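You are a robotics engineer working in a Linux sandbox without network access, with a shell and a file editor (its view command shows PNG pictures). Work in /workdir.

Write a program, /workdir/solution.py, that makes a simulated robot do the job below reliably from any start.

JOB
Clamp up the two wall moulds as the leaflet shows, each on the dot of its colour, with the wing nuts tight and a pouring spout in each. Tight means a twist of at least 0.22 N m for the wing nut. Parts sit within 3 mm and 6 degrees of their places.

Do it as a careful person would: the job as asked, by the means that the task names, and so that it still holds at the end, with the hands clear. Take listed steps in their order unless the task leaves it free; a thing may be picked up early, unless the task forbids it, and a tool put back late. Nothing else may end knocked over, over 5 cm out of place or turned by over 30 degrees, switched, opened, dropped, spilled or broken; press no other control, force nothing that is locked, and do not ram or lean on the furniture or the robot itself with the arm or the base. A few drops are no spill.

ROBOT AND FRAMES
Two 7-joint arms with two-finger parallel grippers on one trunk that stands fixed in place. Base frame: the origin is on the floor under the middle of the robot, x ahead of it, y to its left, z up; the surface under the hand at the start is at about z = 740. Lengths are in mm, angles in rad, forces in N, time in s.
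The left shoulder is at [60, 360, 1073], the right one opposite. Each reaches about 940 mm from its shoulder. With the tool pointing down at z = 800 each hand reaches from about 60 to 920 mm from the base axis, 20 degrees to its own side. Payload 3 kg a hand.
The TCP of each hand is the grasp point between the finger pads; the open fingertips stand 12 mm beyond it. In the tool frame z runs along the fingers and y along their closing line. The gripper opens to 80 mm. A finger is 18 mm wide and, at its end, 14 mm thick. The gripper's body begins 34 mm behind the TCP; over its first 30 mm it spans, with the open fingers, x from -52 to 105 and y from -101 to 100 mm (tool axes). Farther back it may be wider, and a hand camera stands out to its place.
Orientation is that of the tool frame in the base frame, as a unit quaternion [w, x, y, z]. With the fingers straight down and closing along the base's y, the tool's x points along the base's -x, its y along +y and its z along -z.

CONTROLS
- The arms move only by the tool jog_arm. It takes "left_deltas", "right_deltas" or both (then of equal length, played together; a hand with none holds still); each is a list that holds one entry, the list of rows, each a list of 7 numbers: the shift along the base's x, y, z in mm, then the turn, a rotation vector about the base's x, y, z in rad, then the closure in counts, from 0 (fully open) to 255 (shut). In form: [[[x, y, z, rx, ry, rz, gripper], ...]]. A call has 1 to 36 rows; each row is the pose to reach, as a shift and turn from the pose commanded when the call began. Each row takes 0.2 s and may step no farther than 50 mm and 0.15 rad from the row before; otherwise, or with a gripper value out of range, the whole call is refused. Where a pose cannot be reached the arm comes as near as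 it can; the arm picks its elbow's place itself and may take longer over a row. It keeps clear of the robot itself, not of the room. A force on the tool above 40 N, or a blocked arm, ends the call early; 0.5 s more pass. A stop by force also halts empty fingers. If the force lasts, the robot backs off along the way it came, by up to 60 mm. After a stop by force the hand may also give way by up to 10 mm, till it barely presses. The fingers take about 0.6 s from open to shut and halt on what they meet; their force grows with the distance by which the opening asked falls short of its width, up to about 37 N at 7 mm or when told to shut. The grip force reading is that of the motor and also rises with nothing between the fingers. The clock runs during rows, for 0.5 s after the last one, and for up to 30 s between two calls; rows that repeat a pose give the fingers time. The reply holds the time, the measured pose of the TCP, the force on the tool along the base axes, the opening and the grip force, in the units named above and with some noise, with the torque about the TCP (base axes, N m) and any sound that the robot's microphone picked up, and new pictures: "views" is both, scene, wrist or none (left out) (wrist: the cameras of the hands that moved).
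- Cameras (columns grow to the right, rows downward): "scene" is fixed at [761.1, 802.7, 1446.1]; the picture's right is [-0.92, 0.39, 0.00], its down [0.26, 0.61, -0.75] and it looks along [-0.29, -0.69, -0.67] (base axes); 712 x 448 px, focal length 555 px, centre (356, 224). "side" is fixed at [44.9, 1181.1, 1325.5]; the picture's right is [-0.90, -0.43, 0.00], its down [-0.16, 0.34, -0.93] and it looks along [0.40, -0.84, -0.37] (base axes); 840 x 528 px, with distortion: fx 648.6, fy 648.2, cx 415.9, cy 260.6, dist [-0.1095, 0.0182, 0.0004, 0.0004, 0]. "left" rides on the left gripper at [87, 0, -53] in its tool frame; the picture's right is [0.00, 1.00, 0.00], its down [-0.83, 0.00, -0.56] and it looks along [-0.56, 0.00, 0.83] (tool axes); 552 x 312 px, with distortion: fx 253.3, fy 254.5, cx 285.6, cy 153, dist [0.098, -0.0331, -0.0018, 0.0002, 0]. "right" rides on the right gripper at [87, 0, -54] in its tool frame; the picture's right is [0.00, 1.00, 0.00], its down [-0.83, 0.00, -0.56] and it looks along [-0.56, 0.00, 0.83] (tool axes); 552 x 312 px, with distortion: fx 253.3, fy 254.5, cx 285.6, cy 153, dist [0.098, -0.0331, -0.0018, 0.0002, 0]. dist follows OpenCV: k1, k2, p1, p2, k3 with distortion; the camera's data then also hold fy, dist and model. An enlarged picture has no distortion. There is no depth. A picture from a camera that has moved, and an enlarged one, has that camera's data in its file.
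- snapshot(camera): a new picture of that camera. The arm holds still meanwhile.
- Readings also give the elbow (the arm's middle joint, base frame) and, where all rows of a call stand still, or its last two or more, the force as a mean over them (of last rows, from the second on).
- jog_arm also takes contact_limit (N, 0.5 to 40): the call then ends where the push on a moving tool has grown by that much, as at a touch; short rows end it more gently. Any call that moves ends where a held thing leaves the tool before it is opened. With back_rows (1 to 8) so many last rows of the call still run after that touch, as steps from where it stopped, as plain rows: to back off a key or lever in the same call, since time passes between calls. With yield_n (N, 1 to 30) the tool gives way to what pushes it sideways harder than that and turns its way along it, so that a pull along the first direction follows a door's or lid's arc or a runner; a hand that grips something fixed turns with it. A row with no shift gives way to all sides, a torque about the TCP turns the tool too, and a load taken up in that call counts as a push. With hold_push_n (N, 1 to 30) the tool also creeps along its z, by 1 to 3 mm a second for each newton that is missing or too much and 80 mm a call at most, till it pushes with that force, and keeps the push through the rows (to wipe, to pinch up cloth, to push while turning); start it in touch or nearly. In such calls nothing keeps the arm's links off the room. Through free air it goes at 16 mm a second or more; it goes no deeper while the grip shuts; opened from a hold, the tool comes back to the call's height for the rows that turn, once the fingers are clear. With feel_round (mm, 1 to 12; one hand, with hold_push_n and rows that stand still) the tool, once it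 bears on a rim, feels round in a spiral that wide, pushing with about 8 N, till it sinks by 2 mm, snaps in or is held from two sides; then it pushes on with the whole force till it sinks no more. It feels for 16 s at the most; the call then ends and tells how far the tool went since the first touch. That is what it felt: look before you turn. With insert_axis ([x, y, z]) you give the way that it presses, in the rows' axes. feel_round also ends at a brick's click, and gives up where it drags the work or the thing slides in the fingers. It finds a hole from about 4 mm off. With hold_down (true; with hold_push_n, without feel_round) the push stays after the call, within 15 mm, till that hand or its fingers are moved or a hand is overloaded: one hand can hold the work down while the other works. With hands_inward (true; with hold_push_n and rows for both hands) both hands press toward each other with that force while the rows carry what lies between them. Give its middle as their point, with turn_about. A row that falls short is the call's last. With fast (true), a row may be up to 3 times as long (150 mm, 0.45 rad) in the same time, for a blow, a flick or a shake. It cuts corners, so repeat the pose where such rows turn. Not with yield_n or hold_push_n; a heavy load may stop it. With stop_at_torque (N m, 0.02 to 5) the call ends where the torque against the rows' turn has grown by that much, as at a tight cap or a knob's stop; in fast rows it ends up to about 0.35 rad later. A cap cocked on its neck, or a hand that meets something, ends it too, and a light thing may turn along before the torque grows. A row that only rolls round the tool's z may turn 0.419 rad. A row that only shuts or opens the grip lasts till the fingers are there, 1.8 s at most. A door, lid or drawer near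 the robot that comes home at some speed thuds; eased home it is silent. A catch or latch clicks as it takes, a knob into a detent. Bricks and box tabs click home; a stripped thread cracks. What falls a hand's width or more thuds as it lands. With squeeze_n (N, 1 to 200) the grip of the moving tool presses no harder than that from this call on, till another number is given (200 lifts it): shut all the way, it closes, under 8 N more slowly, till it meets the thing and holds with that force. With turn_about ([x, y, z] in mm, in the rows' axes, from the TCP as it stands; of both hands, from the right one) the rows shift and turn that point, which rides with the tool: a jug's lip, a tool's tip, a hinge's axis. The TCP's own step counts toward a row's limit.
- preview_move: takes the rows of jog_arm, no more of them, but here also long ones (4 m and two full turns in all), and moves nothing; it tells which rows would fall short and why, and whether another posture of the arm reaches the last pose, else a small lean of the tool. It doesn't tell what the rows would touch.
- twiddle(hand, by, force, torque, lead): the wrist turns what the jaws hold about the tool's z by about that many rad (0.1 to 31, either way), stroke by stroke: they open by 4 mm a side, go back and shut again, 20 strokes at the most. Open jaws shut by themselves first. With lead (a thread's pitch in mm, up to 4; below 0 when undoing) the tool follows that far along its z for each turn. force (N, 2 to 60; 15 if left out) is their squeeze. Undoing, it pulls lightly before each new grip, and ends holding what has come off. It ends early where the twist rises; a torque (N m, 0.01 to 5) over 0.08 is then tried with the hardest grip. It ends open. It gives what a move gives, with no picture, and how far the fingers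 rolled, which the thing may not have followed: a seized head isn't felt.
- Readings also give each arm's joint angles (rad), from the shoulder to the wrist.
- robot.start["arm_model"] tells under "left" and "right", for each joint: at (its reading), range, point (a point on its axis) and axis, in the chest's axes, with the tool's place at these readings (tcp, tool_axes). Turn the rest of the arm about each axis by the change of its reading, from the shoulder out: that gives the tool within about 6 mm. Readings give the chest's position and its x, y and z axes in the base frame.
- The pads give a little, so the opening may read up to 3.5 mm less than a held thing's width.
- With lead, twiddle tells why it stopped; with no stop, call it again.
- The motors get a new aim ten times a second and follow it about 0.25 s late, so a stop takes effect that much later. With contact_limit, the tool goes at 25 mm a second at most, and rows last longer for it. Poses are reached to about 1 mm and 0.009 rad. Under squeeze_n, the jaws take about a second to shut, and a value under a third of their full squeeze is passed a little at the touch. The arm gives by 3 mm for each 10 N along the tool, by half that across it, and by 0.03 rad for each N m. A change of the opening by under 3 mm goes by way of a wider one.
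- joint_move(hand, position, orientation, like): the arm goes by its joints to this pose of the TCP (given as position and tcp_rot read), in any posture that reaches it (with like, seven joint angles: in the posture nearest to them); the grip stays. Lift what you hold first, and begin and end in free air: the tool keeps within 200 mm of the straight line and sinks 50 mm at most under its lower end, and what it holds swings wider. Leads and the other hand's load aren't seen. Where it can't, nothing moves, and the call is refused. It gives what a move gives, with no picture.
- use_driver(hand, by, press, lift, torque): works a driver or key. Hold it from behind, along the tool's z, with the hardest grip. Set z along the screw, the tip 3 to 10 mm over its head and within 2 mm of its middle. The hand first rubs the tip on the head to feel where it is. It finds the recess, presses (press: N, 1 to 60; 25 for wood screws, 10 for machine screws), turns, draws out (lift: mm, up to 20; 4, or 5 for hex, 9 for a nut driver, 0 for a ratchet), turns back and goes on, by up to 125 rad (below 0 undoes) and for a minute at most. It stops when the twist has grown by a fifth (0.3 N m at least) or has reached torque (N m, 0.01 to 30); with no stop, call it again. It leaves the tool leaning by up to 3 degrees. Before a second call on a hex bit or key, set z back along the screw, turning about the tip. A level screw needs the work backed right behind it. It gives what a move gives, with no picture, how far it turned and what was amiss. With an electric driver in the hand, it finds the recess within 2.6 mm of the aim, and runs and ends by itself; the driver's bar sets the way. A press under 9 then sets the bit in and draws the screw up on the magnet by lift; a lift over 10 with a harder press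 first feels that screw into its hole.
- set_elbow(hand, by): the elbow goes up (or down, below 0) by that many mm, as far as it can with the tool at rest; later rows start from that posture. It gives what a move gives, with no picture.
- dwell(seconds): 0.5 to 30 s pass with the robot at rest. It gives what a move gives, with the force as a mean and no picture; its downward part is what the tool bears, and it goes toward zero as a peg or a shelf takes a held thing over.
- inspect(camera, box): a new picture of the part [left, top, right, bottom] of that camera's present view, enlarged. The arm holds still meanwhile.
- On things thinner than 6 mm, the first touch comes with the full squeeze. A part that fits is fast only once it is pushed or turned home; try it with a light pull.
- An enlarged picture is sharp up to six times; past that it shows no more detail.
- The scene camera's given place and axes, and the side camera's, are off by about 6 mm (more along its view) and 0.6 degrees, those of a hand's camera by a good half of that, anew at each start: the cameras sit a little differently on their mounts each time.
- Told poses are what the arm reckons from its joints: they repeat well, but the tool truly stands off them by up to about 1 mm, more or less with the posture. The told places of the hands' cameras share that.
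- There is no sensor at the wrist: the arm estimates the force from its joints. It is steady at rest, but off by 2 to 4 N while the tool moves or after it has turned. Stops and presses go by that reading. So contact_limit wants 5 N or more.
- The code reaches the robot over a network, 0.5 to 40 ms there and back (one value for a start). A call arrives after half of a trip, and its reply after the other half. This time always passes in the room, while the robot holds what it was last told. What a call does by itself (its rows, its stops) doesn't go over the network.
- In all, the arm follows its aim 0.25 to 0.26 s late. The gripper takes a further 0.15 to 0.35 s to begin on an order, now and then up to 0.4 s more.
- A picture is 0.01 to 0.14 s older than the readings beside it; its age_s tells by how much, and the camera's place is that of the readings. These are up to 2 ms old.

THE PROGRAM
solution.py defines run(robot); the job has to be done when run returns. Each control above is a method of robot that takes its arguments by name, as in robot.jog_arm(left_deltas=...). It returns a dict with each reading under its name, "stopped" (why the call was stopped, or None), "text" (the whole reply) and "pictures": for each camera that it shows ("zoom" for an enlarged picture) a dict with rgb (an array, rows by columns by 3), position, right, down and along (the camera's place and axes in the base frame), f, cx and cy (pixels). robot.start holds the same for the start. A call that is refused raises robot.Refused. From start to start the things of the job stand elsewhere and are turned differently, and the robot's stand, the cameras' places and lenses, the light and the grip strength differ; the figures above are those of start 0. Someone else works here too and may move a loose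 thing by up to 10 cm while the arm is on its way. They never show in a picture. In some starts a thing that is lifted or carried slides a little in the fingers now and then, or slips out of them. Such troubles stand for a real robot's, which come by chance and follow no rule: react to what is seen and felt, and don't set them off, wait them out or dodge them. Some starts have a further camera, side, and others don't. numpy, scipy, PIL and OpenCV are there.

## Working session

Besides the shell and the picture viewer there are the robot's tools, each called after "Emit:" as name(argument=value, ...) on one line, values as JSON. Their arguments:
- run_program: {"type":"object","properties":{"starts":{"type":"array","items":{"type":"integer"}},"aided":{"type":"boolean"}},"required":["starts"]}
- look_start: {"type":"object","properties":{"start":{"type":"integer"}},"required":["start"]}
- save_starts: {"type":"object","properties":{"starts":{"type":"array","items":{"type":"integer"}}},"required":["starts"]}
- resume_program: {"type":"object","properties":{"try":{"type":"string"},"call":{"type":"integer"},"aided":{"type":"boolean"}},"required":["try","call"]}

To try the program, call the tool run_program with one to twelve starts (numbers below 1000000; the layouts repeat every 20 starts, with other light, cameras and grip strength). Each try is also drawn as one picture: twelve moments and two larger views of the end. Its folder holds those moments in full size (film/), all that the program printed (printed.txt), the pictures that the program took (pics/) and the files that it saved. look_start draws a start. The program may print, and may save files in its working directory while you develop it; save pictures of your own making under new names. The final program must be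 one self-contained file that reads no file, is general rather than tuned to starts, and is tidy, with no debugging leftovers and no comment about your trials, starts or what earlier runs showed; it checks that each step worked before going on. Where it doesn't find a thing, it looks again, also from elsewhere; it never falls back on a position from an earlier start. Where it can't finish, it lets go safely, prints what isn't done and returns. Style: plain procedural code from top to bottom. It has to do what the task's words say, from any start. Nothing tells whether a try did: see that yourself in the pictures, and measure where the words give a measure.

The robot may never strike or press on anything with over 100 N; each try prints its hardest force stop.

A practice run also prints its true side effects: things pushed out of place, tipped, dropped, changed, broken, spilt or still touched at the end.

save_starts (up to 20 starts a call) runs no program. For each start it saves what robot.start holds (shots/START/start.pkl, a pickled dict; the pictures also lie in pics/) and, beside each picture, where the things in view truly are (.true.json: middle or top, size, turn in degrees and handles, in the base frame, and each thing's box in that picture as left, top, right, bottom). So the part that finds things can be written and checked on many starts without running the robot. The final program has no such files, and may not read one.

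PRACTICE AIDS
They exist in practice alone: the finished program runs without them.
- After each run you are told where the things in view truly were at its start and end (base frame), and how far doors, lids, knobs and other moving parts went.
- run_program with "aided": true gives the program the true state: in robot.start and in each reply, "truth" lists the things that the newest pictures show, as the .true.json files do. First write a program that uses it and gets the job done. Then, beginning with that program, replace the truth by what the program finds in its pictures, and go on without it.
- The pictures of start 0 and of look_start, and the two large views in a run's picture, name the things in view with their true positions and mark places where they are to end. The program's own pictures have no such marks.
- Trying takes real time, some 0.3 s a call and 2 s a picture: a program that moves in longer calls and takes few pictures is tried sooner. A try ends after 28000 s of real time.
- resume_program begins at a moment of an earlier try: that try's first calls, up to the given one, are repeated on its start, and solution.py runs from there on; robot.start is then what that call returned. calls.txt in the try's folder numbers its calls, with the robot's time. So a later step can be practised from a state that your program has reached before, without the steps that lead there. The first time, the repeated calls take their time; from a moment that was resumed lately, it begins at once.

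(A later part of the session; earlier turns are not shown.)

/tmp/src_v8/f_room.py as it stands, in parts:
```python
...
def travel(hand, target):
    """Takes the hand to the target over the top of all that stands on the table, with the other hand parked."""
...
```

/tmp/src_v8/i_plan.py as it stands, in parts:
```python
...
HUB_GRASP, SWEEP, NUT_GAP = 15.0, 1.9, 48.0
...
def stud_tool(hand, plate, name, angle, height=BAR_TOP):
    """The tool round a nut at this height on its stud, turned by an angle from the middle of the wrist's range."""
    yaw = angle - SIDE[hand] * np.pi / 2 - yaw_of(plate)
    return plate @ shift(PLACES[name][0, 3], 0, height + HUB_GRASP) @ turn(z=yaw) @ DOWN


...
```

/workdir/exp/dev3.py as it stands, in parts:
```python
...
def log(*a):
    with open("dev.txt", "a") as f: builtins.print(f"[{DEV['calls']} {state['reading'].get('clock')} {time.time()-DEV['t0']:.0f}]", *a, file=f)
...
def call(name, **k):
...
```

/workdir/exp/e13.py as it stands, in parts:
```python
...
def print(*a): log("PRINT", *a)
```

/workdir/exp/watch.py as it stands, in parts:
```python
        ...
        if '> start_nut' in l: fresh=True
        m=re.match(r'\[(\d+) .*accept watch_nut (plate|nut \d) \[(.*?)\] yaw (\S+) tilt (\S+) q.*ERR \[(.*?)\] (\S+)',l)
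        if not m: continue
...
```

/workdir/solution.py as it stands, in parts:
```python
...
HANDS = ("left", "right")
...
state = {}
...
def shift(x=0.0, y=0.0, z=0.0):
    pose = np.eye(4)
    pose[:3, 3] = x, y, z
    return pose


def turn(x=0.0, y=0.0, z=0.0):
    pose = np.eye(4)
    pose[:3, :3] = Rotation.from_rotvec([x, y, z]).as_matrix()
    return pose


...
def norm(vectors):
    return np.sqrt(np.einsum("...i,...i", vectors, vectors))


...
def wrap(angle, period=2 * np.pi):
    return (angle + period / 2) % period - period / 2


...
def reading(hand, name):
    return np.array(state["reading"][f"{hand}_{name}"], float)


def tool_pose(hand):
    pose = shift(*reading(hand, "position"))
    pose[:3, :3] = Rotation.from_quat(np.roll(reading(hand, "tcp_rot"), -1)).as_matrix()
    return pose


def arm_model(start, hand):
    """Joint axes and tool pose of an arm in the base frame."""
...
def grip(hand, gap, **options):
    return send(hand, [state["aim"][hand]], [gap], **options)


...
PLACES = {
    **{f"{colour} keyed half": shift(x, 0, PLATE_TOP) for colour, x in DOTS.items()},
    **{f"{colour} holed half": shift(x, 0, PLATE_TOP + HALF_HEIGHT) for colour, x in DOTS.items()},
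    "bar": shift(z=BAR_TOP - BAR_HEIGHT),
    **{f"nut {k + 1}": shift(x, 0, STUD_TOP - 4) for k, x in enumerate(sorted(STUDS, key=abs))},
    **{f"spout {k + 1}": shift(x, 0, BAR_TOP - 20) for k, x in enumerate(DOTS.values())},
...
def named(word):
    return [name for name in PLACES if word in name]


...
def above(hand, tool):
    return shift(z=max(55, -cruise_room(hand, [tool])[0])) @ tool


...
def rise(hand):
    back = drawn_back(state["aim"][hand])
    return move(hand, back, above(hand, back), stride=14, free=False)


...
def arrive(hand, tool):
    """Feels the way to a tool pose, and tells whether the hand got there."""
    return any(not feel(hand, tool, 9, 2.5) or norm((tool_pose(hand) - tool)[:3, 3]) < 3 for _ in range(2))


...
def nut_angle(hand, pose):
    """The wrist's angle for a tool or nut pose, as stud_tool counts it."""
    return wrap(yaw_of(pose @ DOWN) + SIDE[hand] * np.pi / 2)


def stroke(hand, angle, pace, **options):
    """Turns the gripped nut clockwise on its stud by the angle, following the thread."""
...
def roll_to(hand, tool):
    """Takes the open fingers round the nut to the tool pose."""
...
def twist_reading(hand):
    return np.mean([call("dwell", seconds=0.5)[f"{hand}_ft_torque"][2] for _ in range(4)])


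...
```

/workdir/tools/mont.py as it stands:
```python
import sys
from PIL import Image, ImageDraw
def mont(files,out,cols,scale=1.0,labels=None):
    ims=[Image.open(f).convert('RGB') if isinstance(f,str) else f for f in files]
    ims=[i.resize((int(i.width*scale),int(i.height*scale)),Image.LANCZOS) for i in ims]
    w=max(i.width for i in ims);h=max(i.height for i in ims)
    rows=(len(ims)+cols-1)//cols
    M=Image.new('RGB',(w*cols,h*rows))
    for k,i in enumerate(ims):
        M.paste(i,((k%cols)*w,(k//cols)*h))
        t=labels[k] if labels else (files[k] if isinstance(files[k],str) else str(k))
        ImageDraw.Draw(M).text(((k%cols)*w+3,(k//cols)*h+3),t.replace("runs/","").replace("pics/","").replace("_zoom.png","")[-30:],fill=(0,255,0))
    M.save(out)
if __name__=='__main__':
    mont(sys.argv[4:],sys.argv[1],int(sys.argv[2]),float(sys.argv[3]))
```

```bash
cd /workdir
grep -n "def stud_tool" -A5 src/i_plan.py; grep -n "def cruise_room" -A12 src/f_room.py; cat > exp/e15.py <<'EOF'


def seen(hand):
    return call("snapshot", camera=hand)["truth"]
def run(robot):
    state.update(robot=robot, reading=robot.start, poses={}, placed={}, held={}); state["aim"] = {hand: tool_pose(hand) for hand in HANDS}
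    state.update(gap={h: float(reading(h, "opening")) for h in HANDS}, landings=dict.fromkeys(HANDS, 1))
    state["arms"] = {hand: arm_model(robot.start, hand) for hand in HANDS}
    T = [t for c in ("scene", "left", "right") for t in seen(c)]
    p = next(t for t in T if "plate" in t["name"])
    plate = state["poses"]["plate"] = shift(p["centre"][0] - 0.7, p["centre"][1] + 0.3, 750.6) @ turn(z=np.radians(p["yaw"]))
    for name in named("nut"):
        at = (plate @ PLACES[name])[:3, 3]; hand = "left" if at[1] > 0 else "right"
        def nut():
            T = seen(hand); n = min((t for t in T if "nut" in t["name"]), key=lambda t: norm(t["centre"] - at)); q = [t["yaw"] for t in T if "plate" in t["name"]]
            return n["yaw"], q
        travel(hand, shift(z=30) @ above(hand, stud_tool(hand, plate, name, np.pi / 2))); grip(hand, NUT_GAP, squeeze_n=200)
        angle = wrap(nut_angle(hand, turn(z=np.radians(nut()[0]))) - SWEEP + np.pi / 2, np.pi) + SWEEP - np.pi / 2
        tool = stud_tool(hand, plate, name, angle); roll_to(hand, shift(z=60) @ tool)
        log(name, hand, "arrived", arrive(hand, tool), "yaw", nut()); zero = twist_reading(hand); grip(hand, 0)
        for k in range(16):
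            stroke(hand, 0.04, 0.04); twist = twist_reading(hand) - zero
            log("RESULT", name, f"rolled {np.degrees(0.04 * (k + 1)):.1f} twist {twist:.2f}", nut())
            if twist > 0.36: break
        loaded = twist_reading(hand); grip(hand, NUT_GAP); log("RESULT", name, f"loaded - unloaded {loaded - twist_reading(hand):.2f}", nut()); rise(hand)
EOF
cat src/*.py exp/dev3.py exp/e15.py > solution.py; tail -2 runs/034_start319/calls.txt
```

```text
38:def stud_tool(hand, plate, name, angle, height=BAR_TOP):
39-    """The tool round a nut at this height on its stud, turned by an angle from the middle of the wrist's range."""
40-    yaw = angle - SIDE[hand] * np.pi / 2 - yaw_of(plate)
41-    return plate @ shift(PLACES[name][0, 3], 0, height + HUB_GRASP) @ turn(z=yaw) @ DOWN
42-
43-
122:def cruise_room(hand, tools):
123-    """How far the hand and its load are above the height that is safe for free moves, at each tool pose."""
124-    load = [apply(pose, skin_of(shape, 12)) for shape, pose in load_of(hand, np.eye(4))]
125-    points = np.vstack([BODY_SKIN, *finger_skins([0, 40, 80])[:, ::3], *load])
126-    heights = np.maximum(cv2.dilate(height_map(all_but()), np.ones((27, 27))) + 10, CRUISE)
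127-    return headroom(heights, apply_all(np.array(tools), points))
128-
129-
130-def parked(hand):
131-    return norm((state["aim"][hand] - PARK[hand])[:3, 3]) < 20
132-
133-
134-def travel(hand, target):
1059 1635.0 s set_elbow
1060 1636.0 s jog_arm
```

Emit:
resume_program(try="034_start319", call=1060, aided=true)

```text
start 319: the program ran to its end; ended at 1983 s after 358 calls; force stops 0; side effects: none; picture: runs/035_start319/film.png
truly, at the start (base frame, mm): clamp plate middle [750.0, 23.0, 787.0], turned 101.0 degrees; keyed mould half middle [646.0, 403.0, 759.0], turned -39.0 degrees; holed mould half middle [502.0, 265.0, 749.0], turned -18.0 degrees; pouring spout middle [506.0, 108.0, 763.0], turned -116.0 degrees; keyed mould half middle [568.0, -234.0, 762.0], turned -28.0 degrees; holed mould half middle [550.0, -92.0, 759.0], turned 13.0 degrees; pouring spout middle [787.0, 348.0, 774.0], turned -161.0 degrees; clamp bar middle [514.0, 28.0, 754.0], turned -4.0 degrees; wing nut middle [564.0, 184.0, 761.0], turned -109.0 degrees; wing nut middle [760.0, -272.0, 761.0], turned 106.0 degrees; wing nut middle [658.0, -190.0, 761.0], turned -89.0 degrees; moulding work board middle [705.0, 45.0, 758.0], turned -90.0 degrees
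truly, at the end (base frame, mm): clamp plate middle [741.0, 24.0, 787.0], turned 100.0 degrees; keyed mould half middle [750.0, -32.0, 776.0], turned 100.0 degrees; holed mould half middle [751.0, -32.0, 792.0], turned 100.0 degrees; pouring spout middle [751.0, -33.0, 816.0], turned 164.0 degrees; keyed mould half middle [731.0, 82.0, 776.0], turned 100.0 degrees; holed mould half middle [731.0, 82.0, 792.0], turned -80.0 degrees; pouring spout middle [731.0, 81.0, 816.0], turned -62.0 degrees; clamp bar middle [740.0, 25.0, 807.0], turned -80.0 degrees; wing nut middle [721.0, 139.0, 823.0], turned 61.0 degrees; wing nut middle [761.0, -90.0, 822.0], turned -76.0 degrees; wing nut middle [741.0, 24.0, 823.0], turned -87.0 degrees; moulding work board middle [704.0, 46.0, 758.0], turned -90.0 degrees; moulding leaflet middle [970.0, 49.0, 873.0], turned -90.0 degrees
```

```bash
cd /workdir; cp /tmp/solution_v8.py solution.py; diff <(cat src/*.py) solution.py && echo restored; grep -h "RESULT\|arrived" $(ls -d runs/*_start319 | tail -1)/dev.txt | cut -d']' -f2- | cut -c1-100
```

```text
restored
 nut 1 left arrived True yaw (-84.0, [100.0])
 RESULT nut 1 rolled 2.3 twist 0.02 (-84.0, [100.0])
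 RESULT nut 1 rolled 4.6 twist -0.08 (-84.0, [100.0])
 RESULT nut 1 rolled 6.9 twist -0.18 (-84.0, [100.0])
 RESULT nut 1 rolled 9.2 twist -0.17 (-84.0, [100.0])
 RESULT nut 1 rolled 11.5 twist -0.09 (-84.0, [100.0])
 RESULT nut 1 rolled 13.8 twist -0.13 (-84.0, [100.0])
 RESULT nut 1 rolled 16.0 twist -0.12 (-84.0, [100.0])
 RESULT nut 1 rolled 18.3 twist -0.16 (-84.0, [100.0])
 RESULT nut 1 rolled 20.6 twist -0.11 (-84.0, [100.0])
 RESULT nut 1 rolled 22.9 twist -0.04 (-84.0, [100.0])
 RESULT nut 1 rolled 25.2 twist 0.13 (-84.0, [100.0])
 RESULT nut 1 rolled 27.5 twist 0.09 (-84.0, [100.0])
 RESULT nut 1 rolled 29.8 twist 0.16 (-84.0, [100.0])
 RESULT nut 1 rolled 32.1 twist 0.19 (-84.0, [100.0])
 RESULT nut 1 rolled 34.4 twist 0.29 (-85.0, [100.0])
 RESULT nut 1 rolled 36.7 twist 0.44 (-86.0, [100.0])
 RESULT nut 1 loaded - unloaded 0.35 (-87.0, [100.0])
 nut 2 right arrived True yaw (-75.0, [100.0])
 RESULT nut 2 rolled 2.3 twist -0.06 (-75.0, [100.0])
 RESULT nut 2 rolled 4.6 twist -0.13 (-75.0, [100.0])
 RESULT nut 2 rolled 6.9 twist -0.04 (-75.0, [100.0])
 RESULT nut 2 rolled 9.2 twist -0.08 (-75.0, [100.0])
 RESULT nut 2 rolled 11.5 twist -0.11 (-75.0, [100.0])
 RESULT nut 2 rolled 13.8 twist -0.12 (-75.0, [100.0])
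 RESULT nut 2 rolled 16.0 twist -0.14 (-75.0, [100.0])
 RESULT nut 2 rolled 18.3 twist -0.14 (-74.0, [100.0])
 RESULT nut 2 rolled 20.6 twist 0.07 (-74.0, [100.0])
 RESULT nut 2 rolled 22.9 twist 0.08 (-74.0, [100.0])
 RESULT nut 2 rolled 25.2 twist 0.14 (-74.0, [100.0])
 RESULT nut 2 rolled 27.5 twist 0.08 (-74.0, [100.0])
 RESULT nut 2 rolled 29.8 twist 0.01 (-74.0, [100.0])
 RESULT nut 2 rolled 32.1 twist 0.27 (-75.0, [100.0])
 RESULT nut 2 rolled 34.4 twist 0.52 (-75.0, [100.0])
 RESULT nut 2 loaded - unloaded 0.37 (-76.0, [100.0])
 nut 3 left arrived True yaw (63.0, [100.0])
 RESULT nut 3 rolled 2.3 twist -0.12 (63.0, [100.0])
 RESULT nut 3 rolled 4.6 twist -0.13 (63.0, [100.0])
 RESULT nut 3 rolled 6.9 twist -0.04 (63.0, [100.0])
 RESULT nut 3 rolled 9.2 twist -0.10 (63.0, [100.0])
 RESULT nut 3 rolled 11.5 twist -0.11 (63.0, [100.0])
 RESULT nut 3 rolled 13.8 twist -0.16 (63.0, [100.0])
 RESULT nut 3 rolled 16.0 twist -0.09 (63.0, [100.0])
 RESULT nut 3 rolled 18.3 twist -0.19 (63.0, [100.0])
 RESULT nut 3 rolled 20.6 twist -0.15 (63.0, [100.0])
 RESULT nut 3 rolled 22.9 twist -0.03 (63.0, [100.0])
 RESULT nut 3 rolled 25.2 twist 0.04 (63.0, [100.0])
 RESULT nut 3 rolled 27.5 twist 0.16 (63.0, [100.0])
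 RESULT nut 3 rolled 29.8 twist 0.11 (63.0, [100.0])
 RESULT nut 3 rolled 32.1 twist 0.24 (63.0, [100.0])
 RESULT nut 3 rolled 34.4 twist 0.31 (62.0, [100.0])
 RESULT nut 3 rolled 36.7 twist 0.49 (61.0, [100.0])
 RESULT nut 3 loaded - unloaded 0.54 (61.0, [100.0])
```

```bash
cd /workdir; grep -l -i "twist" runs/*/dev.txt runs/*/printed.txt | head -30; grep -h "send\|reply" runs/035_start319/dev.txt | grep -v taken | head -5
```

```text
runs/016_start6/dev.txt
runs/018_start3/dev.txt
runs/018_start8/dev.txt
runs/018_start9/dev.txt
runs/021_start10/dev.txt
runs/021_start12/dev.txt
runs/021_start13/dev.txt
runs/021_start14/dev.txt
runs/021_start15/dev.txt
runs/021_start16/dev.txt
runs/021_start18/dev.txt
runs/021_start19/dev.txt
runs/021_start2/dev.txt
runs/021_start4/dev.txt
runs/021_start5/dev.txt
runs/021_start7/dev.txt
runs/035_start319/dev.txt
[123 1750.4 2531]    reply: left hand out of reach, approached as far as the arm can: row 1
```

```bash
cd /workdir; grep -i "twist\|watch_nut nut" runs/021_start19/dev.txt | tail -60 | cut -c1-110 | sed 's/accept watch_nut//; s/tilt.*//' | awk '{$2="";$3=""; printf "%s | ", $0}'
```

```text
[598   nut 2 [771.1 -89.2 814.6] yaw 168.8 | [605   nut 2 [772.6 -89.5 813.3] yaw 171.3 | [620   nut 2 [772.7 -89.4 812.7] yaw 174.9 | [635   nut 2 [772.8 -89.3 812.5] yaw 178.0 | [650   nut 2 [771.9 -89.1 812.7] yaw -156.3 | [659   twist [0.27 0.24 0.23 0.24] 0.24 | [661   nut 2 [772.4 -88.9 812.5] yaw -171.4 | [671   twist [0.35 0.24 0.24 0.12] 0.24 | [676   twist [0.39 0.26 0.28 0.19] 0.28 | [681   twist [0.42 0.35 0.36 0.16] 0.32 | [686   twist [0.32 0.29 0.07 0.1 ] 0.19 | [691   twist [0.43 0.42 0.53 0.58] 0.49 | [696   twist [0.07 0.1 0.19 0.06] 0.1 | [701   twist [0.41 0.72 0.63 0.67] 0.61 | [703   nut 2 [772.8 -88.7 812.3] yaw 105.0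 | [707   twist [-0.04 -0.02 -0.01 -0.08] -0.04 | [735   nut 3 [729.6 139.6 819.7] yaw -177.0 | [742   nut 3 [729.8 139.7 819.5] yaw -174.0 | [749   nut 3 [728.9 139.7 818.3] yaw -171.4 | [756   nut 3 [727.5 139.5 817. ] yaw -168.5 | [763   nut 3 [727.6 139.5 816.6] yaw -166.2 | [770   nut 3 [728.4 139.7 816.7] yaw -163.4 | [777   nut 3 [727.8 139.4 815.8] yaw -160.7 | [783   nut 3 [728.7 139.5 816.1] yaw 161.4 | [790   nut 3 [728.2 139.5 815.2] yaw 164.9 | [797   nut 3 [728.3 139.3 815. ] yaw 167.1 | [812   nut 3 [728.7 139.1 814.8] yaw 170.8 | [827   nut 3 [728.9 138.9 814.6] yaw 173.0 | [839   twist [0.22 0.13 0.09 0.13] 0.14 | [844   twist [0.12 0.23 0.17 0.3 ] 0.2 | [849   twist [0.21 0.32 0.22 0.05] 0.2 | [854   twist [0.8 0.68 0.53 0.52] 0.63 | [856   nut 3 [729.1 139.9 814.7] yaw -113.2 | [862   nut 3 [726.7 138.7 813.3] yaw -127.8 | [871   twist [0.63 0.58 0.49 0.46] 0.54 | [876   twist [0.91 0.78 0.73 0.67] 0.77 | [878   nut 3 [726.9 139.2 813.7] yaw -133.7 | [882   twist [-0.07 -0.07 -0.06 -0.06] -0.06 | [888   nut 1 [749.3 25.4 814. ] yaw 130.1 | [890   nut 1 [750.5 25.1 813.1] yaw 129.7 | [902   twist [0.42 0.39 0.25 0.23] 0.32 | [907   twist [0.39 0.43 0.41 0.31] 0.38 | [912   twist [0.52 0.39 0.37 0.33] 0.4 | [917   twist [0.5 0.42 0.37 0.5 ] 0.45 | [922   twist [0.58 0.51 0.46 0.41] 0.49 | [927   twist [0.87 0.72 0.56 0.64] 0.7 | [929   nut 1 [750.5 26.3 814. ] yaw -88.3 | [933   twist [0. 0.02 0.01 0.03] 0.02 | [939   nut 2 [772.1 -88.5 811.9] yaw 106.2 | [941   nut 2 [771.8 -88.5 812.1] yaw 104.7 | [952   twist [0.66 0.39 0.39 0.69] 0.53 | [957   twist [0.93 0.82 0.83 0.8 ] 0.84 | [959   nut 2 [772.9 -87.7 811.6] yaw 103.6 | [963   twist [ 0.02 0.02 0. -0.06] -0.0 | [968   nut 3 [728.8 139.2 813.6] yaw -134.0 | [970   nut 3 [729.1 139.2 813.5] yaw -133.5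 | [981   twist [0.45 0.21 0.2 0.45] 0.33 | [986   twist [0.93 0.83 0.76 0.78] 0.82 | [988   nut 3 [728.4 139.9 813. ] yaw -136.7 | [992   twist [ 0.05 0.04 0. -0.01] 0.02 | 
```

```bash
cd /workdir; diff <(sed -n '/^def feel_tight/,$p' /tmp/src_v3/k_nuts.py) <(sed -n '/^def feel_tight/,$p' src/k_nuts.py); grep -n "^TWIST" /tmp/src_v3/k_nuts.py; python3 - <<'EOF'
import glob,re
for f in sorted(glob.glob('runs/021_*/dev.txt')):
    ep=[]
    for l in open(f):
        m=re.search(r'accept watch_nut (nut \d) .*?yaw (\S+)',l)
        if m:
            if not ep or ep[-1][0]!=m[1]: ep.append([m[1],[],[]])
            ep[-1][1].append(float(m[2]))
        m=re.search(r'twist \[.*\] (\S+)',l)
        if m and ep: ep[-1][2].append(float(m[1]))
    print(f[9:16],' | '.join(f"{n[-1]}: {'-' if len(y)>8 else round((y[0]-y[-1]+20)%180-20)} {t[-2]-t[-1]:.2f}" for n,y,t in ep if len(t)>1))
EOF
```

```text
6:TWIST = 0.4  # N m that a nut is to bear, well over the 0.22 that is asked
start10 1: - 0.58 | 2: - 0.57 | 3: - 0.67 | 1: 21 0.59 | 2: 4 0.79 | 3: 6 0.70
start12 1: - 0.70 | 2: - 0.50 | 3: - 0.65 | 1: 3 0.69 | 2: 3 0.82
start13 1: - 0.69 | 2: - 0.70 | 3: - 0.65 | 1: 1 0.52 | 2: 2 0.99
start14 1: - 0.61 | 2: - 0.42 | 3: - 0.40 | 1: 15 0.68 | 2: 4 0.70
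start15 1: - 0.51 | 2: - 0.56 | 3: - 0.52 | 1: 16 0.42 | 2: 3 0.76
start16 1: - 0.47 | 2: - 0.43 | 3: - 0.61 | 1: 20 0.42 | 2: 1 0.65 | 3: 6 0.65
start18 1: - 0.65 | 2: - 0.54 | 3: - 0.61 | 1: 2 0.74 | 2: 2 0.73
start19 1: - 0.46 | 2: - 0.65 | 3: - 0.83 | 1: 38 0.68 | 2: 3 0.84 | 3: 3 0.80
start2/ 1: - 0.66 | 2: - 0.67 | 3: - 0.67 | 1: 9 0.62 | 2: 0 0.52
start4/ 1: - 0.60 | 2: - 0.54 | 3: - 0.52 | 1: 4 0.60 | 2: 2 0.53
start5/ 1: - 0.70 | 2: - 0.55 | 3: - 0.56 | 1: 12 0.63 | 2: 2 0.44
start7/ 1: - 0.77 | 2: - 0.60 | 3: - 0.65 | 1: 4 0.55 | 2: 3 0.94
```

```bash
cd /workdir; export OMP_NUM_THREADS=1; cmp solution.py /tmp/solution_v8.py && echo final-in-place; ls runs/034_start319 | head; python3 -c "import solution; print(solution.run)"; L=""; for s in 301 302 304 306 314 315 318 319; do L="$L $(ls runs/034_start$s/pics/*zoom.png | awk -F/ '{split($NF,a,"_"); print a[1]+0, $0}' | sort -n | tail -1 | cut -d' ' -f2)"; done; python3 tools/mont.py /tmp/m.png 3 1 $L
```

```text
final-in-place
calls.txt
film
film.png
pics
printed.txt
solution.py
<function run at 0x7f508b1ae840>
```

View /tmp/m.png

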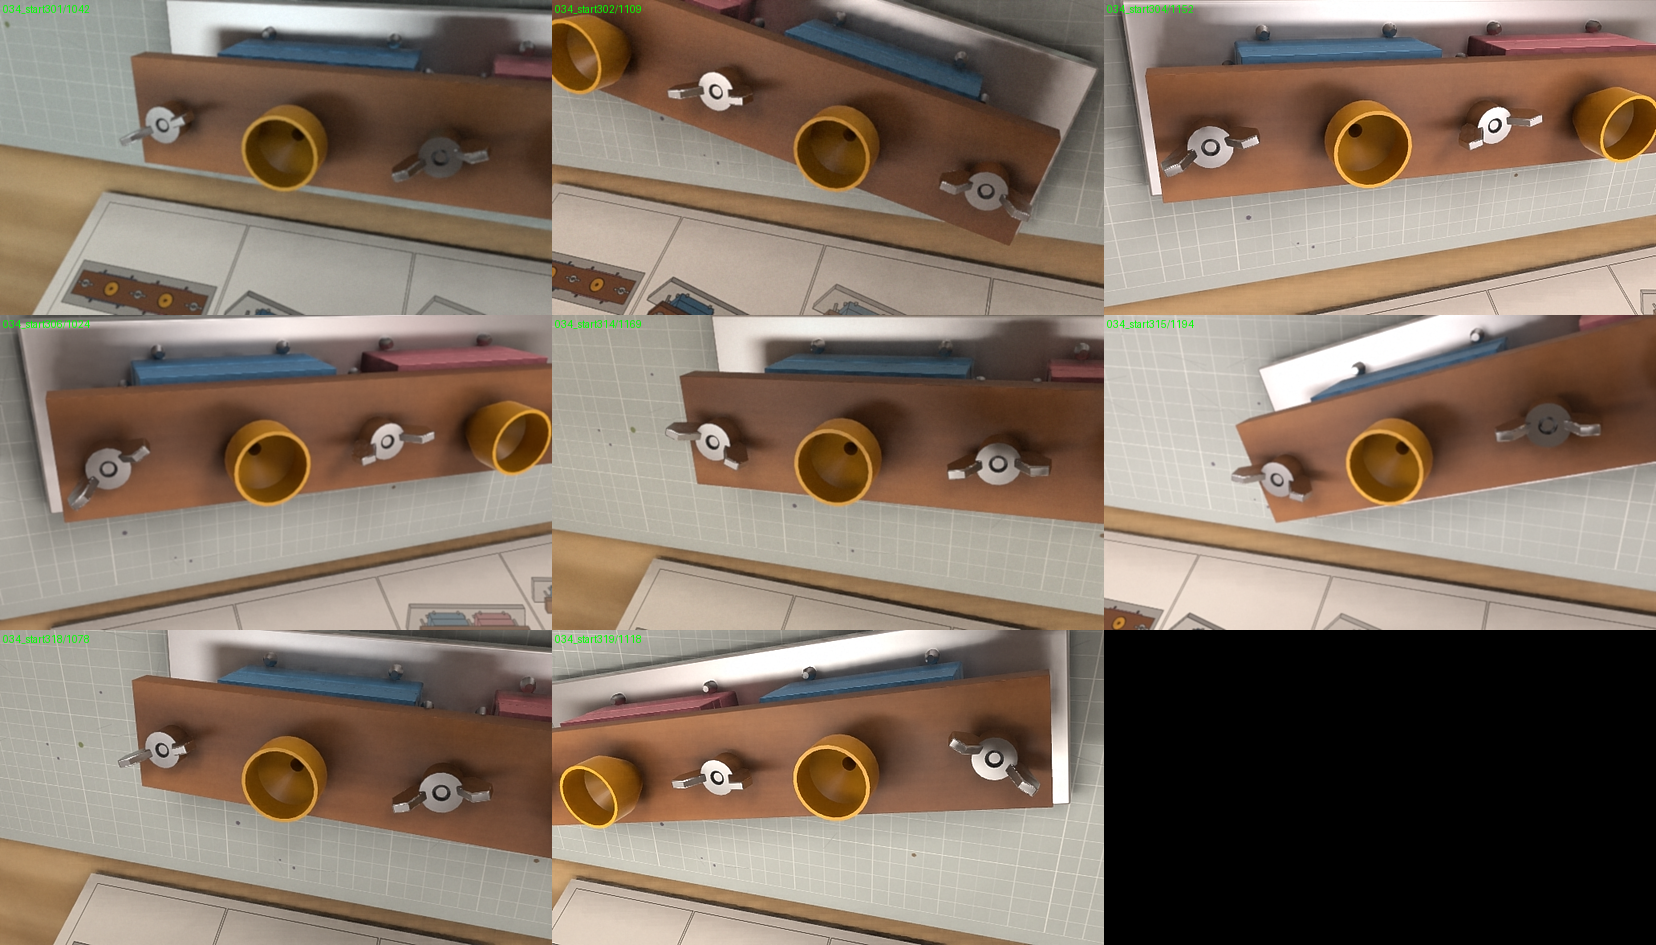

